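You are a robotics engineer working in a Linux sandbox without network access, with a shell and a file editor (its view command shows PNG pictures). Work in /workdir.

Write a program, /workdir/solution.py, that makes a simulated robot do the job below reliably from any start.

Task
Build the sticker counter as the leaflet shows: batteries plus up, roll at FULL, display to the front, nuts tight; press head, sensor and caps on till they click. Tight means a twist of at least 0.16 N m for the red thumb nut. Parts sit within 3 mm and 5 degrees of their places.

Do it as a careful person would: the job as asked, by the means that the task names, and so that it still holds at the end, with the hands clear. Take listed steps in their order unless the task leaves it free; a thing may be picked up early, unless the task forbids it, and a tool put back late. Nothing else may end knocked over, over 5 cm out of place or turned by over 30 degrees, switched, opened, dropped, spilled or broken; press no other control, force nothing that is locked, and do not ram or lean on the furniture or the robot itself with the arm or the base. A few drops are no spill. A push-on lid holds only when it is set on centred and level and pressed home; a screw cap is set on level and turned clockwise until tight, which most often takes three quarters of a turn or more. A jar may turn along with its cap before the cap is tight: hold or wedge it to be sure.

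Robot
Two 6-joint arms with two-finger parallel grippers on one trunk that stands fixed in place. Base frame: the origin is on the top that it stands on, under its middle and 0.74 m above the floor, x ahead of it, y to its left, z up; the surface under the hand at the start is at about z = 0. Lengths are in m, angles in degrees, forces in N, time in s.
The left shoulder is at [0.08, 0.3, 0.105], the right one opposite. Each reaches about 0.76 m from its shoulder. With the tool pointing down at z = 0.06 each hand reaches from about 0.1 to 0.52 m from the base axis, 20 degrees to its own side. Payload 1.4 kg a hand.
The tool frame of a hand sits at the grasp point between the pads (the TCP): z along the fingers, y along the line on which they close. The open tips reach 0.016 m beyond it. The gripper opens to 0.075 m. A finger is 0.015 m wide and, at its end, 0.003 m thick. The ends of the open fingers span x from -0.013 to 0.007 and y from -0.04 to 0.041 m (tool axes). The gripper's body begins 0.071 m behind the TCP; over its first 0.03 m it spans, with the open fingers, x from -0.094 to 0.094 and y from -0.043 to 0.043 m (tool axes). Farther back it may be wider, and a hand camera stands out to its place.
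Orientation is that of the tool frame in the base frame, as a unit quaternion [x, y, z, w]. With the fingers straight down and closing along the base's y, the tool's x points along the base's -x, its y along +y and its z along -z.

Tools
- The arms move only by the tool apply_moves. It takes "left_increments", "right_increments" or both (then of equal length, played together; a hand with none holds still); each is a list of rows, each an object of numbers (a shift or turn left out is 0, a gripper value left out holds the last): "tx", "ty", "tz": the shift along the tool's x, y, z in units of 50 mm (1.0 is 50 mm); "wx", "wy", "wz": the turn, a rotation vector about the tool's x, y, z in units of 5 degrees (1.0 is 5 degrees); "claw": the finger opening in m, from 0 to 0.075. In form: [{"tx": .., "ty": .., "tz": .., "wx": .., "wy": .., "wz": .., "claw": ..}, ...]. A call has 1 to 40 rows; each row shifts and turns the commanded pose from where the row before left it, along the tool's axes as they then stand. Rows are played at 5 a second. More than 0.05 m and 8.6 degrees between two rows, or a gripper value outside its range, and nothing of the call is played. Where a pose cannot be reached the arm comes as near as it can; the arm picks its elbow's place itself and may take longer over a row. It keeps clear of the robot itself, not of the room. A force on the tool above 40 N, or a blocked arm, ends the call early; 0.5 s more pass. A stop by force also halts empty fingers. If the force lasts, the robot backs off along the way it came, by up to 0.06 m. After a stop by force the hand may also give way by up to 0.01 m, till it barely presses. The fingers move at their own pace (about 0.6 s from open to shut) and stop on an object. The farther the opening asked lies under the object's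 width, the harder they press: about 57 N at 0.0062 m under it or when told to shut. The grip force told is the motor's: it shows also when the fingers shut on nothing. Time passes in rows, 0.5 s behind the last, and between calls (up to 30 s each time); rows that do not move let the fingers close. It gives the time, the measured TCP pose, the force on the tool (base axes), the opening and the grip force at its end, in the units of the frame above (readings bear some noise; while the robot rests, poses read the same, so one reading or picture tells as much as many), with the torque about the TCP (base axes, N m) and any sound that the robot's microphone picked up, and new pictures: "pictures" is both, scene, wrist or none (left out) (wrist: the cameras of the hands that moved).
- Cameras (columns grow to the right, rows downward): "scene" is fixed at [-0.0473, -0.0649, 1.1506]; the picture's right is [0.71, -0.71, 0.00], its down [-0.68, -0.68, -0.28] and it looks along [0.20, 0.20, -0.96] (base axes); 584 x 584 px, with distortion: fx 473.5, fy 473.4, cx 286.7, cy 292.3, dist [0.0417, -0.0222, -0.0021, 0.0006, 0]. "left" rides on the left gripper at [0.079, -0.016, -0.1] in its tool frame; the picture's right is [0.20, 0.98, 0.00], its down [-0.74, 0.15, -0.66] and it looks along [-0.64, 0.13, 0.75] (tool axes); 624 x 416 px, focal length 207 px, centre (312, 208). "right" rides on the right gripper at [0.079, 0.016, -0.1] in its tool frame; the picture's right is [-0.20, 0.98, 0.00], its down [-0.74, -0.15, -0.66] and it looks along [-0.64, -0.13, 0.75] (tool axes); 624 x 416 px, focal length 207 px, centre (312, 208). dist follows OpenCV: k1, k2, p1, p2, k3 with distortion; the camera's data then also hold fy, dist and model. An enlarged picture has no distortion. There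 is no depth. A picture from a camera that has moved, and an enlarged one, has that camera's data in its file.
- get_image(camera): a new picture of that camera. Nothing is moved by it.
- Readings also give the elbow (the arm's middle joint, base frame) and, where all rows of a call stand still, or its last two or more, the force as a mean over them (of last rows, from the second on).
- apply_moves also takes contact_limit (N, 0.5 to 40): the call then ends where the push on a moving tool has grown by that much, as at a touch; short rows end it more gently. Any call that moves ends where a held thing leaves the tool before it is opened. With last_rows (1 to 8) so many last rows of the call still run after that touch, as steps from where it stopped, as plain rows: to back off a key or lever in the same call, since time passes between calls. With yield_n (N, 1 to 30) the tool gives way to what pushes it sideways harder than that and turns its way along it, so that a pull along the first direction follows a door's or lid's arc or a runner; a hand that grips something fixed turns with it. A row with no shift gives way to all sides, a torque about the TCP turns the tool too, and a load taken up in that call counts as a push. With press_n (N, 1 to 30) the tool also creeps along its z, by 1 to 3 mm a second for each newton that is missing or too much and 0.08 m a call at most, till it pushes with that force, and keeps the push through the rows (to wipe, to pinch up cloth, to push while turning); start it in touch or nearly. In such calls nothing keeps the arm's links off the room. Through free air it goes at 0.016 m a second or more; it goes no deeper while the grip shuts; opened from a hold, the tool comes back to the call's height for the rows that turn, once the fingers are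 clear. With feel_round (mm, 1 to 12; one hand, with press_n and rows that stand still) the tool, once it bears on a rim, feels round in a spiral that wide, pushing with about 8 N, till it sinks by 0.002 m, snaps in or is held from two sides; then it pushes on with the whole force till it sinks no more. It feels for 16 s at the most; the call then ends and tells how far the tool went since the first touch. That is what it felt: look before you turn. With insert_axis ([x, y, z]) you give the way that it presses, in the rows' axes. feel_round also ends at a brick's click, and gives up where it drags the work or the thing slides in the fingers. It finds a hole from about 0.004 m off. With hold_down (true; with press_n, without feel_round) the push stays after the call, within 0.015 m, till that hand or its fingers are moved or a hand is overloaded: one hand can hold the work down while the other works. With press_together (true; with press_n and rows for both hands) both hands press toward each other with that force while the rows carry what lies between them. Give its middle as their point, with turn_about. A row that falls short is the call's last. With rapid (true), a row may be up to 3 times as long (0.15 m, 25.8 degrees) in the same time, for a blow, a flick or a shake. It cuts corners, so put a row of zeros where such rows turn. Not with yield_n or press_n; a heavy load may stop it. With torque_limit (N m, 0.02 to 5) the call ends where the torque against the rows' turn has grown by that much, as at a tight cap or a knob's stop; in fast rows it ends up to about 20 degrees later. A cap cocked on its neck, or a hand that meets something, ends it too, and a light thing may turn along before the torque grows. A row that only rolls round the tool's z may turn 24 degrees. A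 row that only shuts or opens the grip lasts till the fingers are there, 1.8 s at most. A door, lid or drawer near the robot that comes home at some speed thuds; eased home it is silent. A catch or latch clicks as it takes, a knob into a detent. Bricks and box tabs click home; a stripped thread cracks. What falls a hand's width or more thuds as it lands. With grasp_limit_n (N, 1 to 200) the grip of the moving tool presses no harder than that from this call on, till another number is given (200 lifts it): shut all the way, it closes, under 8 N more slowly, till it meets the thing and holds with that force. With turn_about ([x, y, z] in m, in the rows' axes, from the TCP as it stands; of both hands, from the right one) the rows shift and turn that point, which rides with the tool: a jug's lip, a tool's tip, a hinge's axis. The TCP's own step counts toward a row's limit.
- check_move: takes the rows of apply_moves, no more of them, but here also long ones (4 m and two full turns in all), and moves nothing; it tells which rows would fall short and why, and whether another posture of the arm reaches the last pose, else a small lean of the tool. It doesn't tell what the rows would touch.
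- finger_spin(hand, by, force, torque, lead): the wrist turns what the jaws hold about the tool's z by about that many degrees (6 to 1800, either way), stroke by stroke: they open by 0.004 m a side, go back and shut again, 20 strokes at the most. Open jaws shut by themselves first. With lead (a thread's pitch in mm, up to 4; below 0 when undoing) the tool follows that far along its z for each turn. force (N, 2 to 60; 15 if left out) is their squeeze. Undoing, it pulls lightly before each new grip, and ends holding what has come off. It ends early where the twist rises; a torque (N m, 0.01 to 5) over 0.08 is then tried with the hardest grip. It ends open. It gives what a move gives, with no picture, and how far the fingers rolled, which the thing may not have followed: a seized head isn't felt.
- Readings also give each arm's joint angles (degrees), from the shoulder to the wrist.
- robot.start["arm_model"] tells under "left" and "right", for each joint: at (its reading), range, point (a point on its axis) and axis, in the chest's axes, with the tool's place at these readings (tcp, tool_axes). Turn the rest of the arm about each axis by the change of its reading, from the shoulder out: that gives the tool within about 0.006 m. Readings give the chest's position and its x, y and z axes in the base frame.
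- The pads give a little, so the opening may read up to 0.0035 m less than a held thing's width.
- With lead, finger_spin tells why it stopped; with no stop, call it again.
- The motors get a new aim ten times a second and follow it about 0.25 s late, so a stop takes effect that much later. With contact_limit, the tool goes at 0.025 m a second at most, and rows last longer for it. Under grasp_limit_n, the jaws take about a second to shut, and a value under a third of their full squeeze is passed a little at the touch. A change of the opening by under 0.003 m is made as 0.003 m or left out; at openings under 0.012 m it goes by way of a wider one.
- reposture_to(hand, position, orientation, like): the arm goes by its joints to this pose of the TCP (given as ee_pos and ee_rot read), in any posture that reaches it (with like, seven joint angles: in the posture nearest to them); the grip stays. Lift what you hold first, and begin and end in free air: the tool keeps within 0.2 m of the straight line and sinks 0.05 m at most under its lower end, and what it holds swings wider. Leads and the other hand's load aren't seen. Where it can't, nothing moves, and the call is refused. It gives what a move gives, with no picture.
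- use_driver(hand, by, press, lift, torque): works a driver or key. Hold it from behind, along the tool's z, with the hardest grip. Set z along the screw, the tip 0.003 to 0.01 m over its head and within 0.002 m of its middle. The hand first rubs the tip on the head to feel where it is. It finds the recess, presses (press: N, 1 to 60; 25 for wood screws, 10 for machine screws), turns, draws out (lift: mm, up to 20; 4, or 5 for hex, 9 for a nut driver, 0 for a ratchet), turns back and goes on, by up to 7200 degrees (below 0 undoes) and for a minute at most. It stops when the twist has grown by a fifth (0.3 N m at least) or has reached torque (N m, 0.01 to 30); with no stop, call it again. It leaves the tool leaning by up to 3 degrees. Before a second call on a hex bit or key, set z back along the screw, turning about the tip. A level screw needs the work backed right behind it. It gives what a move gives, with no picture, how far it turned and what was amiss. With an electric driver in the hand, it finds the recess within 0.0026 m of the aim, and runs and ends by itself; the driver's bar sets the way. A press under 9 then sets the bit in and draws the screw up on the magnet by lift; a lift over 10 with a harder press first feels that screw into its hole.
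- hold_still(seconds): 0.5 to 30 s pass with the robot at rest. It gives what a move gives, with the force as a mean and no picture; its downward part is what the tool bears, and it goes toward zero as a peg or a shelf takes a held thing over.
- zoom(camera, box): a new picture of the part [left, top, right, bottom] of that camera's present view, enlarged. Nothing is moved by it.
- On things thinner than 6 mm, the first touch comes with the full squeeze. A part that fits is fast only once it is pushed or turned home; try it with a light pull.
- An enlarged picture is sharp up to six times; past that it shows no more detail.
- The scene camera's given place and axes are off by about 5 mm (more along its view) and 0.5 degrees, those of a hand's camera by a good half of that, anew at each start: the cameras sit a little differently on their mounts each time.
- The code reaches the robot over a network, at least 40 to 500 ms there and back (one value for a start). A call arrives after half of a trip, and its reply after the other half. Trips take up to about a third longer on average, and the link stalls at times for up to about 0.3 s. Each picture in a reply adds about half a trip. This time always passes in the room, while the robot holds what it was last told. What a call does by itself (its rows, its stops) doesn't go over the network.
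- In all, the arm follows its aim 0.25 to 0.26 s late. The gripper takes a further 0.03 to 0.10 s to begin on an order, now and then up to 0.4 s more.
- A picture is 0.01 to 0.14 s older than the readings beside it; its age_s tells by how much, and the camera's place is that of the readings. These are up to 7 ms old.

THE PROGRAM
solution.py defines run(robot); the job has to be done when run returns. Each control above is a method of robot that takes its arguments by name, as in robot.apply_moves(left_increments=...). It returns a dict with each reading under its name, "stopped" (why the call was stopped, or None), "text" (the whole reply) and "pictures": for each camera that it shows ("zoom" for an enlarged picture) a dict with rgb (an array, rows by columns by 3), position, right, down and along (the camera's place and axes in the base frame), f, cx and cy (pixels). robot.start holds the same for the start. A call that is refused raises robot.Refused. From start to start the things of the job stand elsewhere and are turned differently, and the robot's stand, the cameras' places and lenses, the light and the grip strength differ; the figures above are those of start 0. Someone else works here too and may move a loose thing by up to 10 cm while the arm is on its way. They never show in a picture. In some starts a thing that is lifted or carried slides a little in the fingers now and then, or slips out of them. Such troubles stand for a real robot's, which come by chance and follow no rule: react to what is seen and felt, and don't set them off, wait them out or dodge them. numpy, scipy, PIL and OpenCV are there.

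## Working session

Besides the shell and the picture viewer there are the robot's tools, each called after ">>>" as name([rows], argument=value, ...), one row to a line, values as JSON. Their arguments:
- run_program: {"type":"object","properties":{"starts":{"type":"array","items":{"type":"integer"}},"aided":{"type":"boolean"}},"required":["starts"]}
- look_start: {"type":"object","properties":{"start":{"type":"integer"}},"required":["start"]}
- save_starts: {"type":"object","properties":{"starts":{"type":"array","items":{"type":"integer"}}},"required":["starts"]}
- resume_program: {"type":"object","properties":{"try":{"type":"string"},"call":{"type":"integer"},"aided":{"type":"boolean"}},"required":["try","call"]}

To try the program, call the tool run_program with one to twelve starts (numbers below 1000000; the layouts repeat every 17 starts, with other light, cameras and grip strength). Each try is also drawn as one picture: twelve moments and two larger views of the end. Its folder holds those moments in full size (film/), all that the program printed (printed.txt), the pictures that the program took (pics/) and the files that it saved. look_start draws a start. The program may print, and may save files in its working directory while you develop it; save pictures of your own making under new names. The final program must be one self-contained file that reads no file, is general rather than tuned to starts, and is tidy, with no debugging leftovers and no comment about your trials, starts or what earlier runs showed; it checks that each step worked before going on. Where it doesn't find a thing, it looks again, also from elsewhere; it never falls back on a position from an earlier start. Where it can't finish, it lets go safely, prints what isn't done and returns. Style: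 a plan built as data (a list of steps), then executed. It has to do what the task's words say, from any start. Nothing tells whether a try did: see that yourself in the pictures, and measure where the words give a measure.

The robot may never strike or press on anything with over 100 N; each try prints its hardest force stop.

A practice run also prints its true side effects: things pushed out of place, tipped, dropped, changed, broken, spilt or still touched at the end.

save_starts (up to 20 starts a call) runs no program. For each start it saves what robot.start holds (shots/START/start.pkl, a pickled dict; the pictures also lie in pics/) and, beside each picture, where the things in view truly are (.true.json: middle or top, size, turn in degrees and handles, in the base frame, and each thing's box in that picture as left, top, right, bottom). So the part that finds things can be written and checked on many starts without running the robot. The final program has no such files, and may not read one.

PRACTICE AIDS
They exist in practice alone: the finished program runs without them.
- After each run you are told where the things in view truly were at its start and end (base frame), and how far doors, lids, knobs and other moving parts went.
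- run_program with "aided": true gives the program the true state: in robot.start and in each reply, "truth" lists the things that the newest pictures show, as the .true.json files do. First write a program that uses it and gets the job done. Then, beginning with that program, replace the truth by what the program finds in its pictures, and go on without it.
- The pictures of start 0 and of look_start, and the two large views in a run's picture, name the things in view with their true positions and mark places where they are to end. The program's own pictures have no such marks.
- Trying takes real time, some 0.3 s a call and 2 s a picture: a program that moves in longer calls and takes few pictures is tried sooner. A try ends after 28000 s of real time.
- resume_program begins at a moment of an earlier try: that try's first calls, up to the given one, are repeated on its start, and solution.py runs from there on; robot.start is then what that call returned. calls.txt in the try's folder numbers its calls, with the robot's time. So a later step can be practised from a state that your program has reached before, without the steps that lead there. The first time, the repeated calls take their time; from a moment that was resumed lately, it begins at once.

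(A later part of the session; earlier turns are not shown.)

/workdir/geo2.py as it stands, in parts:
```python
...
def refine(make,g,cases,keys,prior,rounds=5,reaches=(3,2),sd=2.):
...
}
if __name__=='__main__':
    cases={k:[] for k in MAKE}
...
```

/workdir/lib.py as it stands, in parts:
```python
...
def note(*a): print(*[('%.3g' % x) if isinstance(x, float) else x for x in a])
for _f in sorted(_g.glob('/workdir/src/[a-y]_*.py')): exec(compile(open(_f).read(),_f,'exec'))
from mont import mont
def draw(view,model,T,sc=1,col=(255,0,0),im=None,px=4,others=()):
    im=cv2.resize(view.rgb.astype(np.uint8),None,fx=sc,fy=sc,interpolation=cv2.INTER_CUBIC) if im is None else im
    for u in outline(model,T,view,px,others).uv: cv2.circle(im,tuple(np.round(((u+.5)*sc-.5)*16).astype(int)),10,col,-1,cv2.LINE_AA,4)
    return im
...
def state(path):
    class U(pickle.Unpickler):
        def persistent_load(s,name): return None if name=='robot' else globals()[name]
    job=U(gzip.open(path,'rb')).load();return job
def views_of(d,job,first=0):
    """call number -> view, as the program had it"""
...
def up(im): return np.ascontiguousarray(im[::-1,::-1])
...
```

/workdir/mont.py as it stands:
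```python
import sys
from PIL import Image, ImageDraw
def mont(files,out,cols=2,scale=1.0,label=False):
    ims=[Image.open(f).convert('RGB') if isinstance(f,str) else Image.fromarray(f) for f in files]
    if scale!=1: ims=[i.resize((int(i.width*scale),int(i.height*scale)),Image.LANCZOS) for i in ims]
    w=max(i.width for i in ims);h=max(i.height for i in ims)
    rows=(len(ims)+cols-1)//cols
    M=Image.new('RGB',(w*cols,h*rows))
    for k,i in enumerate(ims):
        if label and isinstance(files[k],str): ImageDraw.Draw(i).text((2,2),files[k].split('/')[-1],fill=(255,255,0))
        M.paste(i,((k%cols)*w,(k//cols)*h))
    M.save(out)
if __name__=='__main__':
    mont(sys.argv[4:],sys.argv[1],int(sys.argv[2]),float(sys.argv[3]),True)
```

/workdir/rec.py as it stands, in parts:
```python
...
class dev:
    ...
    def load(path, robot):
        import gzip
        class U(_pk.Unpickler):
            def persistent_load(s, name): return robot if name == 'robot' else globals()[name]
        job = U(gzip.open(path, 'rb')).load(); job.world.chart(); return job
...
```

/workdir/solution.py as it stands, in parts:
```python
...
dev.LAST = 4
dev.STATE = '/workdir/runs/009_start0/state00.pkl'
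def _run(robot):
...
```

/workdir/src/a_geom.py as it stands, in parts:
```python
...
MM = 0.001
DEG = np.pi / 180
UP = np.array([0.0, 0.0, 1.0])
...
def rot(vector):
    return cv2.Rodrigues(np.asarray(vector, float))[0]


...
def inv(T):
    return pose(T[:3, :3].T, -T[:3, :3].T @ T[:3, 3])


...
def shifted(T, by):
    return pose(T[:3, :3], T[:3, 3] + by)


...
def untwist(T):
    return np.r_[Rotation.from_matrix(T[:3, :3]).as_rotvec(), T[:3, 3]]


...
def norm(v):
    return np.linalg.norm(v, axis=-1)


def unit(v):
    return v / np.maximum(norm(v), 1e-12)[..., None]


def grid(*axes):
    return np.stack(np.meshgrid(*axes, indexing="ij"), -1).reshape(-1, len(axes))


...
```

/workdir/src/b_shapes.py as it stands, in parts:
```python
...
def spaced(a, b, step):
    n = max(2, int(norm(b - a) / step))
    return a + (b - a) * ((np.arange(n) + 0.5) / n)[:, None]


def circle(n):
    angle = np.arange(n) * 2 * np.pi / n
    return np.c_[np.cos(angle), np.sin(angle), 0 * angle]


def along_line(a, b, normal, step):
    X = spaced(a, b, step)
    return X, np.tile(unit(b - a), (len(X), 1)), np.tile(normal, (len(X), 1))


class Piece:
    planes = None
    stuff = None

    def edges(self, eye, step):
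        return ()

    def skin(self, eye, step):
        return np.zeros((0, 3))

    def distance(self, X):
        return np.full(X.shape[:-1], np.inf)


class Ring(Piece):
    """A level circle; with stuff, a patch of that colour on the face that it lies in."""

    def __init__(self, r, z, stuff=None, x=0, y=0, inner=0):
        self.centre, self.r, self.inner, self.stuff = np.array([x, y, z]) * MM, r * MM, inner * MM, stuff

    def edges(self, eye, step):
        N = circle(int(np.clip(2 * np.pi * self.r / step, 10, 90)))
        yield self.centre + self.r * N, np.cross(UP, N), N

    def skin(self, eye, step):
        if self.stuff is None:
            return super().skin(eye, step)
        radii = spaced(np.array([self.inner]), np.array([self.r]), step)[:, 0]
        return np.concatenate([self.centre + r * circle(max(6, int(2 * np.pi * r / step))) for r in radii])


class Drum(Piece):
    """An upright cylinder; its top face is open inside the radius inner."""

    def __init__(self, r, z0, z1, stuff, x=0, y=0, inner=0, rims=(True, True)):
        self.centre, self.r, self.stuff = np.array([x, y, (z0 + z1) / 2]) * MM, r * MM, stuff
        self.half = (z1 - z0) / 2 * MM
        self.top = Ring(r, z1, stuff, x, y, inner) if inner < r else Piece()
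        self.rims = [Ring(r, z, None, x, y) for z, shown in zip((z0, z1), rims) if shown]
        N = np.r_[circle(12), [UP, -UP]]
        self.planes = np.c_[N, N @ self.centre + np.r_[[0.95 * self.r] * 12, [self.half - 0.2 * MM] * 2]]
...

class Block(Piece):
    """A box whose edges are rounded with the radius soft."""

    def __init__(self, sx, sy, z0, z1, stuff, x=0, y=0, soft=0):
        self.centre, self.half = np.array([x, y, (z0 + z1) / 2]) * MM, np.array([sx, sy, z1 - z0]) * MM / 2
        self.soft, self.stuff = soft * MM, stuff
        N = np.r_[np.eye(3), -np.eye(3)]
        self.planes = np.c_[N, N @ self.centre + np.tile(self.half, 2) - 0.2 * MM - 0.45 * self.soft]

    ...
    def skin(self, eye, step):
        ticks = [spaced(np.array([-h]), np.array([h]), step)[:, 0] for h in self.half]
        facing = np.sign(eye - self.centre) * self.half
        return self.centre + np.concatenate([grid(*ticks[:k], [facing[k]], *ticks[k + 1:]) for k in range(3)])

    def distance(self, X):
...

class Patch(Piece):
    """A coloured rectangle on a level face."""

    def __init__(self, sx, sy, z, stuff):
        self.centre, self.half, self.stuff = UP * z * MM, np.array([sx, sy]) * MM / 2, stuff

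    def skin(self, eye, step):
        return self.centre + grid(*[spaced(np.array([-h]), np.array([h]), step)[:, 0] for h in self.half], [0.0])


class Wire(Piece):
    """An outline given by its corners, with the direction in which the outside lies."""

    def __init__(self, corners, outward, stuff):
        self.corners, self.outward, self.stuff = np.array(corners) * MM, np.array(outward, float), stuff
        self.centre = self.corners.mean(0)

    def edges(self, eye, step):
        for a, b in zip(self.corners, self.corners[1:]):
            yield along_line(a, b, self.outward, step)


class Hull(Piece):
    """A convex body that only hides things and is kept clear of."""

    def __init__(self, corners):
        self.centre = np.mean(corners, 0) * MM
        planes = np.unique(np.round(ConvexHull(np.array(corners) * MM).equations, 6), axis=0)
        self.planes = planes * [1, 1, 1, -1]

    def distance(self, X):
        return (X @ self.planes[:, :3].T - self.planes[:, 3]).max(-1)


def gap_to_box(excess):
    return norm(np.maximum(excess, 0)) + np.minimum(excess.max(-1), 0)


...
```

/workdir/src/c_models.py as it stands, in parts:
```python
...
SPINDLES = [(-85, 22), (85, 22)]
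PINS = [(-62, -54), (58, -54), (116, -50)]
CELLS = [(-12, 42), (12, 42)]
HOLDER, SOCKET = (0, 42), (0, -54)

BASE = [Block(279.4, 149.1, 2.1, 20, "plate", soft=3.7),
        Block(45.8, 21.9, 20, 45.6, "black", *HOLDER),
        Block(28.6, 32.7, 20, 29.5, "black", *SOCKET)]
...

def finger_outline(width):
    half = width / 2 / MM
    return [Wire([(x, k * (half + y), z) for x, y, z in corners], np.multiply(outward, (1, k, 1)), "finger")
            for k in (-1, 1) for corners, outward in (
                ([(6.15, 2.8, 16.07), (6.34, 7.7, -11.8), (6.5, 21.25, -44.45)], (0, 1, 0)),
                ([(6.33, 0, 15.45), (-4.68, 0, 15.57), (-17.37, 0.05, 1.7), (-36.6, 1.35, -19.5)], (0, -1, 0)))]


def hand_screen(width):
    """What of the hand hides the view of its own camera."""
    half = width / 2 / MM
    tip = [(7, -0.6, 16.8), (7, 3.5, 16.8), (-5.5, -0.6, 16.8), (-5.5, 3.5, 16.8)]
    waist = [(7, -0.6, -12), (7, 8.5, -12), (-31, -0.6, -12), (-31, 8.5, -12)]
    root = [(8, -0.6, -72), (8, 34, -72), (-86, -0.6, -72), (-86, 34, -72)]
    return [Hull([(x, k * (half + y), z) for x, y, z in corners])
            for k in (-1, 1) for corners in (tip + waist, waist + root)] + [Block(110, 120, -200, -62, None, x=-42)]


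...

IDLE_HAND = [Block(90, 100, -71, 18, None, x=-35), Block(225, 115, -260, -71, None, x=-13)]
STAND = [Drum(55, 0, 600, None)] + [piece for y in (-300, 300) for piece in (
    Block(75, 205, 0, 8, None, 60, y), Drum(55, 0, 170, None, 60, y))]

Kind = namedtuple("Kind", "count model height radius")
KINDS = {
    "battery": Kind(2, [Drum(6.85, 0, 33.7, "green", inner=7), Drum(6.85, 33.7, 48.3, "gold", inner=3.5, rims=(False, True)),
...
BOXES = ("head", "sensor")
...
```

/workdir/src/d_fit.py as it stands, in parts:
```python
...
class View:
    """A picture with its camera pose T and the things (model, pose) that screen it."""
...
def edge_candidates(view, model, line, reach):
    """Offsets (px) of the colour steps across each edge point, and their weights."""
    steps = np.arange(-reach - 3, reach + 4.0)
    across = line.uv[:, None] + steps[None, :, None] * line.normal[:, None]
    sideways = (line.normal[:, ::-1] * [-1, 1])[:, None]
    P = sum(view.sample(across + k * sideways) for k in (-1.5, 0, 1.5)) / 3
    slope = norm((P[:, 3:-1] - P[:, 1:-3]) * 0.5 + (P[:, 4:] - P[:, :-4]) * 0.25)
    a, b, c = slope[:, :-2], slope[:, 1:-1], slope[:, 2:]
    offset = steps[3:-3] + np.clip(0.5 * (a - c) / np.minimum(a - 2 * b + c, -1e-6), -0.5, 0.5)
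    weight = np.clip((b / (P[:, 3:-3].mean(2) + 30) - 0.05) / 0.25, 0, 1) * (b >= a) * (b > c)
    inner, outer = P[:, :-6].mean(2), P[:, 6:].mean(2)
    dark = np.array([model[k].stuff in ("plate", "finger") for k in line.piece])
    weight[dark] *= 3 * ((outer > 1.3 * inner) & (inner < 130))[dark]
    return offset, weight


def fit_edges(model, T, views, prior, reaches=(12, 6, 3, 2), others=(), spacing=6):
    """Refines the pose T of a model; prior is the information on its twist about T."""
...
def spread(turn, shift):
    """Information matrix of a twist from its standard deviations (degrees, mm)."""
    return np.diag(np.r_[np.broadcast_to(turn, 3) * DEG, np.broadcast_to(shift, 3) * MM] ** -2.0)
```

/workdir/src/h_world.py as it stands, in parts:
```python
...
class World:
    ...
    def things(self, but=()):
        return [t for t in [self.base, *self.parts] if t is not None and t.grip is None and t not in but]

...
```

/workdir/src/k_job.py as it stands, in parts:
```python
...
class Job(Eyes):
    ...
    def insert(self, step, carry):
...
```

View /workdir/v/a.png

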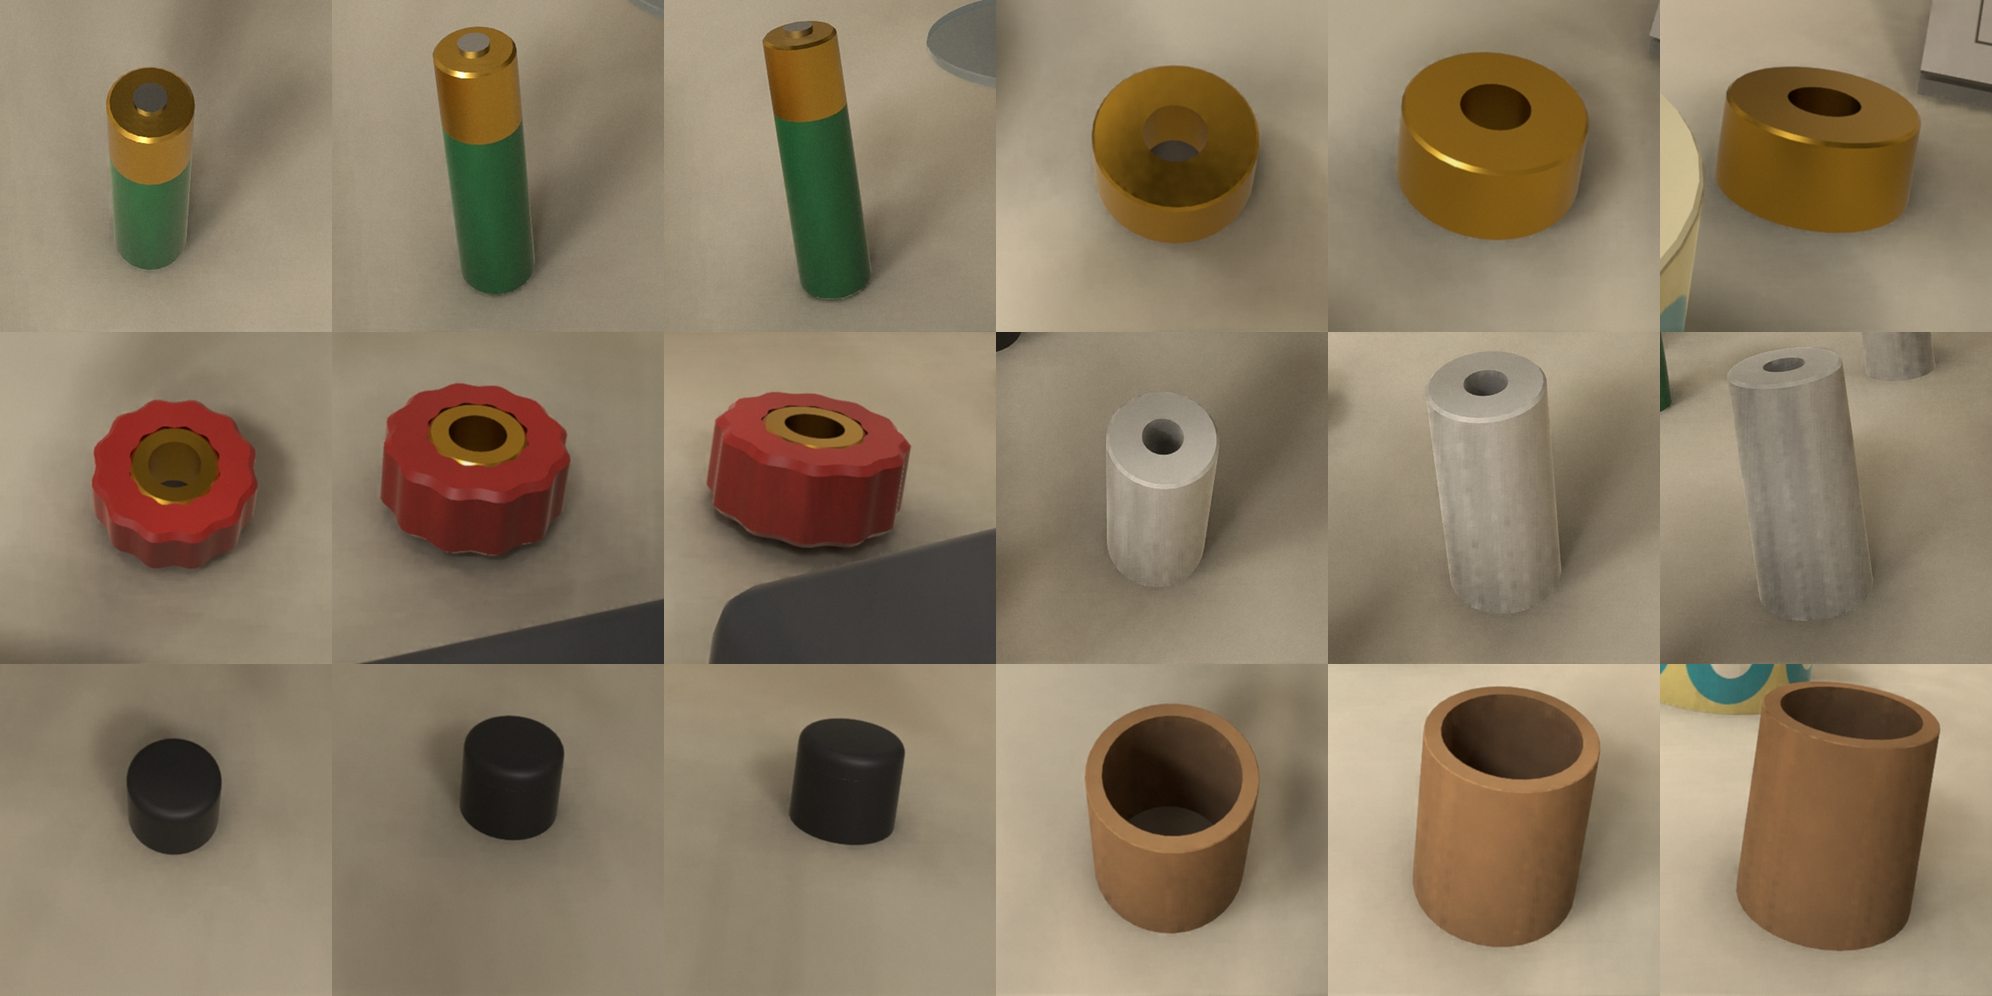

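View /workdir/v/b.png

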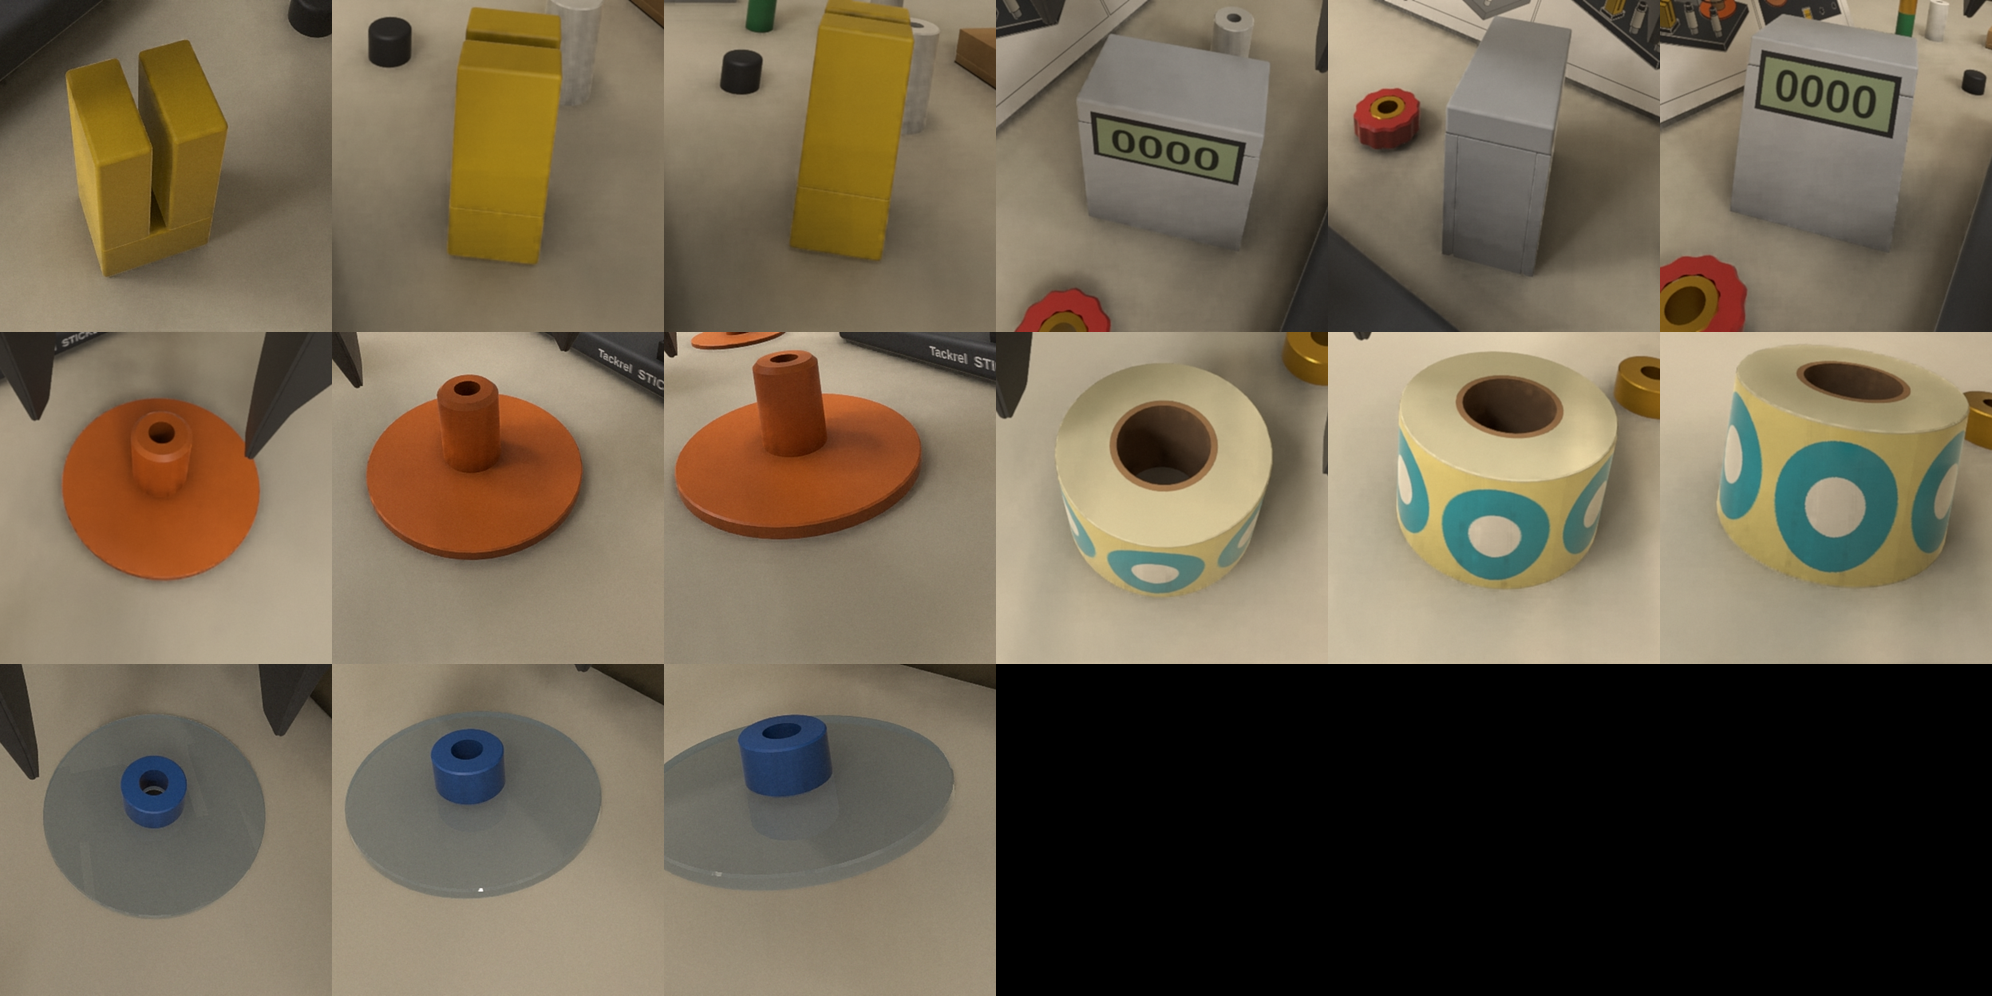

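```bash
cd /workdir; cp -r src old/src1; python3 - <<'EOF'
s=open('src/b_shapes.py').read()
a=s.index('class Piece');b=s.index('class Block')
s=s[:a]+'''class Piece:
    planes = None
    dark = False

    def edges(self, eye, step):
        return ()

    def skin(self, eye, step):
        return ()


class Ring(Piece):
    """The rim of a hole in a top face."""

    def __init__(self, r, z, x=0, y=0):
        self.centre, self.r = np.array([x, y, z]) * MM, r * MM

    def edges(self, eye, step):
        N = circle(int(np.clip(2 * np.pi * self.r / step, 10, 90)))
        yield self.centre + self.r * N, np.cross(UP, N), N


class Lathe(Piece):
    """A convex turned body.  Its profile runs up as (r, z) or, to name the stretch that ends there, (r, z, stuff)."""

    def __init__(self, *profile, x=0, y=0):
        self.axis, self.profile = np.array([x, y, 0]) * MM, np.array([point[:2] for point in profile]) * MM
        self.stuffs = [point[2] if len(point) > 2 else None for point in profile[1:]]
        self.normals = unit(np.diff(self.profile, axis=0))[:, ::-1] * [1, -1]
        low, (self.r, high) = self.profile[:, 1].min(), self.profile.max(0)
        self.centre, self.half = self.axis + UP * (low + high) / 2, (high - low) / 2
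        N = np.r_[circle(12), [UP, -UP]]
        self.planes = np.c_[N, N @ self.centre + np.r_[[0.9 * self.r] * 12, [self.half - 0.2 * MM] * 2]]

    def around(self, point, normals, eye, step):
        """Points round the body at a point of its profile, their radial directions and how squarely the eye sees them."""
        N = circle(int(np.clip(2 * np.pi * point[0] / step, 10, 90)))
        X = self.axis + point[0] * N + point[1] * UP
        return X, N, np.max([(unit(eye - X) * (out * N + up * UP)).sum(1) for out, up in normals], 0)

    def edges(self, eye, step):
        for k in range(1, len(self.normals)):
            X, N, facing = self.around(self.profile[k], self.normals[k - 1:k + 1], eye, step)
            yield X[facing > 0.03], np.cross(UP, N)[facing > 0.03], N[facing > 0.03]
        sight = eye - self.axis
        for (r, low), (r_high, high) in zip(self.profile, self.profile[1:]):
            if r == r_high and high - low > 2.5 * MM and norm(sight[:2]) > r:
                for k in (-1, 1):
                    n = rot(UP * k * np.arccos(r / norm(sight[:2]))) @ unit(sight * [1, 1, 0])
                    yield along_line(self.axis + r * n + low * UP, self.axis + r * n + high * UP, n, step)

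    def skin(self, eye, step):
        for a, b, normal, stuff in zip(self.profile, self.profile[1:], self.normals, self.stuffs):
            if stuff is not None:
                X, _, facing = map(np.concatenate, zip(*[self.around(p, [normal], eye, step) for p in spaced(a, b, step)]))
                yield stuff, X[facing > max(0.1, 0.6 * facing.max())]

    def distance(self, X):
        d = X - self.centre
        return gap_to_box(np.stack([norm(d[..., :2]) - self.r, abs(d[..., 2]) - self.half], -1))


def post(r, z0, z1, bevel=0, x=0, y=0):
    shoulder_ring = [(r, z1 - bevel)] if bevel else []
    return Lathe((r, z0), *shoulder_ring, (r - bevel, z1), (0, z1), x=x, y=y)


def tube(r, height, bevel, bore, wall, end, hole):
    return Lathe((0, 0), (bore, 0, hole), (r - bevel, 0, end), (r, bevel), (r, height - bevel, wall),
                 (r - bevel, height), (bore, height, end), (0, height, hole))


'''+s[b:]
s=s.replace('''    def __init__(self, sx, sy, z0, z1, stuff, x=0, y=0, soft=0):
        self.centre, self.half = np.array([x, y, (z0 + z1) / 2]) * MM, np.array([sx, sy, z1 - z0]) * MM / 2
        self.soft, self.stuff = soft * MM, stuff
''','''    def __init__(self, sx, sy, z0, z1, x=0, y=0, soft=0, stuff=None, lit=None, dark=False):
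        self.centre, self.half = np.array([x, y, (z0 + z1) / 2]) * MM, np.array([sx, sy, z1 - z0]) * MM / 2
        self.soft, self.stuff, self.dark = soft * MM, stuff, dark
''').replace("stuff=None, lit=None,","stuff=None,")
s=s.replace('''        return self.centre + np.concatenate([grid(*ticks[:k], [facing[k]], *ticks[k + 1:]) for k in range(3)])
''','''        for k in np.flatnonzero(abs(eye - self.centre) > self.half):
            yield self.stuff, self.centre + grid(*ticks[:k], [facing[k]], *ticks[k + 1:])
''')
a=s.index('class Patch');b=s.index('class Wire')
s=s[:a]+s[b:]
s=s.replace('''    def __init__(self, corners, outward, stuff):
        self.corners, self.outward, self.stuff = np.array(corners) * MM, np.array(outward, float), stuff
''','''    def __init__(self, corners, outward, dark=False):
        self.corners, self.outward, self.dark = np.array(corners) * MM, np.array(outward, float), dark
''')
s=s.replace('''    """A convex body that only hides things and is kept clear of."""''','''    """A convex body that only hides things."""''').replace('''
    def distance(self, X):
        return (X @ self.planes[:, :3].T - self.planes[:, 3]).max(-1)
''','')
open('src/b_shapes.py','w').write(s)

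s=open('src/c_models.py').read()
a=s.index('BASE = [');b=s.index('def finger_outline')
s=s[:a]+'''BASE = [Block(279.4, 149.1, 2.1, 20, soft=3.7, dark=True), Block(45.8, 21.9, 20, 45.6, *HOLDER), Block(28.6, 32.7, 20, 29.5, *SOCKET)]
BASE += [Ring(7.5, 45.6, *at) for at in CELLS]
BASE += [piece for at in SPINDLES for piece in (post(5, 20, 85.3, 0, *at), post(4, 85.3, 100, 1, *at))]
BASE += [piece for at in PINS for piece in (post(7, 20, 34, 0, *at), post(3, 34, 78, 1, *at))]


'''+s[b:]
s=s.replace(', "finger")',', dark=True)').replace("-62, None, x=-42)","-62, x=-42)").replace("18, None, x","18, x").replace("-71, None, x","-71, x")
s=s.replace('''STAND = [Drum(55, 0, 600, None)] + [piece for y in (-300, 300) for piece in (
    Block(75, 205, 0, 8, None, 60, y), Drum(55, 0, 170, None, 60, y))]''','''STAND = [post(55, 0, 600)] + [piece for y in (-300, 300) for piece in (Block(75, 205, 0, 8, 60, y), post(55, 0, 170, 0, 60, y))]''')
a=s.index('KINDS = {');b=s.index('BOXES =')
s=s[:a]+'KINDS = {}\n\n'+s[b:]
open('src/c_models.py','w').write(s)
s=open('src/d_fit.py').read()
s=s.replace('model[k].stuff in ("plate", "finger")','model[k].dark')
open('src/d_fit.py','w').write(s)
EOF
cat > geo5.py <<'EOF'
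from geo2 import *
import sys
def pts(piece,eye,step):
    e=[x[0] for x in piece.edges(eye,step)];return np.concatenate(e) if e else np.zeros((0,3))
class G(dict): __getattr__=dict.__getitem__
def wrapg(f): return lambda g:f(G(g))
MAKE={
'battery':(lambda g:[Lathe((0,0),(7-g.b,0),(7,g.b),(7,g.m),(7,g.h-g.c),(7-g.c,g.h),(0,g.h)),post(g.n,g.h,50)],dict(b=.6,m=35,h=48.5,c=.7,n=2.7),['b','m','h','c','n']),
'bush':(lambda g:[tube(14,g.h,g.c,g.b,0,0,0)],dict(h=12,c=.6,b=5.4),['h','c','b']),
'roller':(lambda g:[tube(9,g.h,g.c,g.b,0,0,0)],dict(h=36,c=.6,b=3.4),['h','c','b']),
'core':(lambda g:[tube(16,g.h,g.c,g.b,0,0,0)],dict(h=34,c=.3,b=13),['h','c','b']),
'roll':(lambda g:[tube(29,g.h,g.c,g.b,0,0,0),Ring(g.k,g.h)],dict(h=34,c=.3,b=13,k=14.5),['h','c','b','k']),
'cap':(lambda g:[Lathe((0,0),(7.5-g.b,0),(7.5,g.b),(7.5,g.h-g.c),(7.5-g.c,g.h),(0,g.h))],dict(h=12,c=1.1,b=.3),['h','c','b']),
'platter':(lambda g:[Lathe((0,0),(45-g.c,0),(45,g.c),(45,g.t-g.c),(45-g.c,g.t),(0,g.t)),Lathe((0,g.t),(g.r,g.t),(g.r,g.z),(g.rt,g.h),(g.b,g.h),(0,g.h))],dict(c=.4,t=4,r=12.3,z=33,rt=10.5,b=5.4,h=36),['t','r','z','rt','b','h']),
'flange':(lambda g:[Lathe((0,0),(42,0),(42,g.t),(0,g.t)),Lathe((0,g.t),(g.r,g.t),(g.r,g.h-g.c),(g.r-g.c,g.h),(g.b,g.h),(0,g.h))],dict(c=.5,t=3,r=12,b=5.4,h=15),['t','r','c','b','h']),
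'nut':(lambda g:[Lathe((0,g.z0),(g.r,g.z0),(g.r,g.z1),(0,g.z1)),Lathe((g.k,12),(g.k,g.h),(4.3+g.b,g.h),(0,g.h))],dict(r=13.4,z0=1,z1=11.8,k=6.8,h=13,b=0),['r','z0','z1','k','b']),
'sensor':(lambda g:[Block(g.x,(g.y-g.s)/2,g.f,g.h,y=k*(g.y+g.s)/4,soft=g.c) for k in(-1,1)]+[Block(g.x,g.y,0,g.f,soft=g.c)],dict(x=22,y=26,s=4,f=14,h=54,c=.8),['x','y','s','f','c']),
'head':(lambda g:[Block(g.x,g.y,0,g.h,soft=g.c),Wire([(-g.w,-g.y/2,g.a),(g.w,-g.y/2,g.a),(g.w,-g.y/2,g.b),(-g.w,-g.y/2,g.b),(-g.w,-g.y/2,g.a)],(1,0,1))],dict(x=55,y=31,h=62,c=.8,w=23,a=38,b=58),['x','y','c','w','a','b']),
}
if __name__=='__main__':
    job=state('runs/009_start0/state00.pkl') if 0 else None
    cases=pickle.load(open('close_cases.pkl','rb'));ims=[]
    for k in sys.argv[1:] or MAKE:
        mk,g,keys=MAKE[k];mk=wrapg(mk);P=spread([.5,.5,3 if k in BOXES else .01],[4,4,4]);C=[]
        for T,v in cases[k]:
            F=[fit_edges(mk(g),shifted(T,np.array(d)*MM),[v],P,(8,4,2),spacing=4) for d in[(0,0,0),(0,0,2),(0,0,-2),(0,0,-5),(2,0,0),(-2,0,0),(0,3,0),(0,-3,0)]];C.append((max(F,key=lambda f:f.support).T,v))
        print(k,end=' ');g=refine(mk,g,C,keys,P,8,(2,1),sd=1.)
        for T,v in C[:3]:
            f=fit_edges(mk(g),T,[v],P,(2,1),spacing=4);print('   %.2f'%f.support,f.T[:3,3]/MM,untwist(f.T)[:2]/DEG)
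            ims.append(up(draw(v,mk(g),f.T,1.5,px=6))[:,156:780])
    mont(ims,'v/a.png',3,1)
EOF
cat > t.py <<'EOF'
import glob,sys
sys.path.insert(0,'/workdir')
src=open('lib.py').read().replace('/workdir/src/','/workdir/old/src1/');exec(src)
job=state('runs/009_start0/state00.pkl');d='runs/010_start0';V,log=views_of(d,job);cases={}
for k,n,T in pickle.load(open(d+'/close.pkl','rb')):
    v=V[n];cases.setdefault(k,[]).append((T,dict(rgb=v.rgb.astype(np.uint8),right=v.T[:3,0],down=v.T[:3,1],along=v.T[:3,2],position=v.T[:3,3],f=v.f,cx=v.middle[0]+.5,cy=v.middle[1]+.5),v.width,v.arm.kinematics.mount))
pickle.dump(cases,open('close_raw.pkl','wb'))
EOF
python3 t.py; python3 - <<'EOF'
s=open('/workdir/geo5.py').read()
s=s.replace("cases=pickle.load(open('close_cases.pkl','rb'));ims=[]","""cases={};ims=[]
    for k,L in pickle.load(open('close_raw.pkl','rb')).items():
        for T,p,w,m in L: v=View(p);v.screens=[(hand_screen(w),inv(m))];cases.setdefault(k,[]).append((T,v))""")
open('/workdir/geo5.py','w').write(s)
EOF
python3 geo5.py battery bush roller
```

```text
battery n 3 rms 0.48 sup 0.75 b=-0.00(1.00) m=34.50(0.05) h=48.64(0.04) c=0.58(0.02) n=2.71(0.03)
   0.71 [ 333.69 -258.06    0.54] [-0.4   0.24]
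   0.76 [ 334.85 -258.18   -0.01] [-0.39 -0.12]
   0.77 [ 335.7  -258.13   -0.37] [-0.32 -0.34]
bush n 3 rms 0.52 sup 0.69 h=12.48(0.04) c=0.48(0.02) b=5.34(0.02)
   0.66 [496.12 343.87  -1.39] [ 0.5  -0.24]
   0.69 [496.09 343.06  -1.84] [0.28 0.26]
   0.71 [496.86 344.93  -1.75] [0.52 0.26]
roller n 3 rms 0.39 sup 0.61 h=36.63(0.09) c=0.53(0.02) b=3.30(0.02)
   0.65 [ 397.85 -116.48    0.11] [0.22 0.26]
   0.64 [ 399.65 -115.29   -0.66] [0.08 0.05]
   0.47 [ 400.2  -114.34   -1.04] [-0.09  0.14]
```

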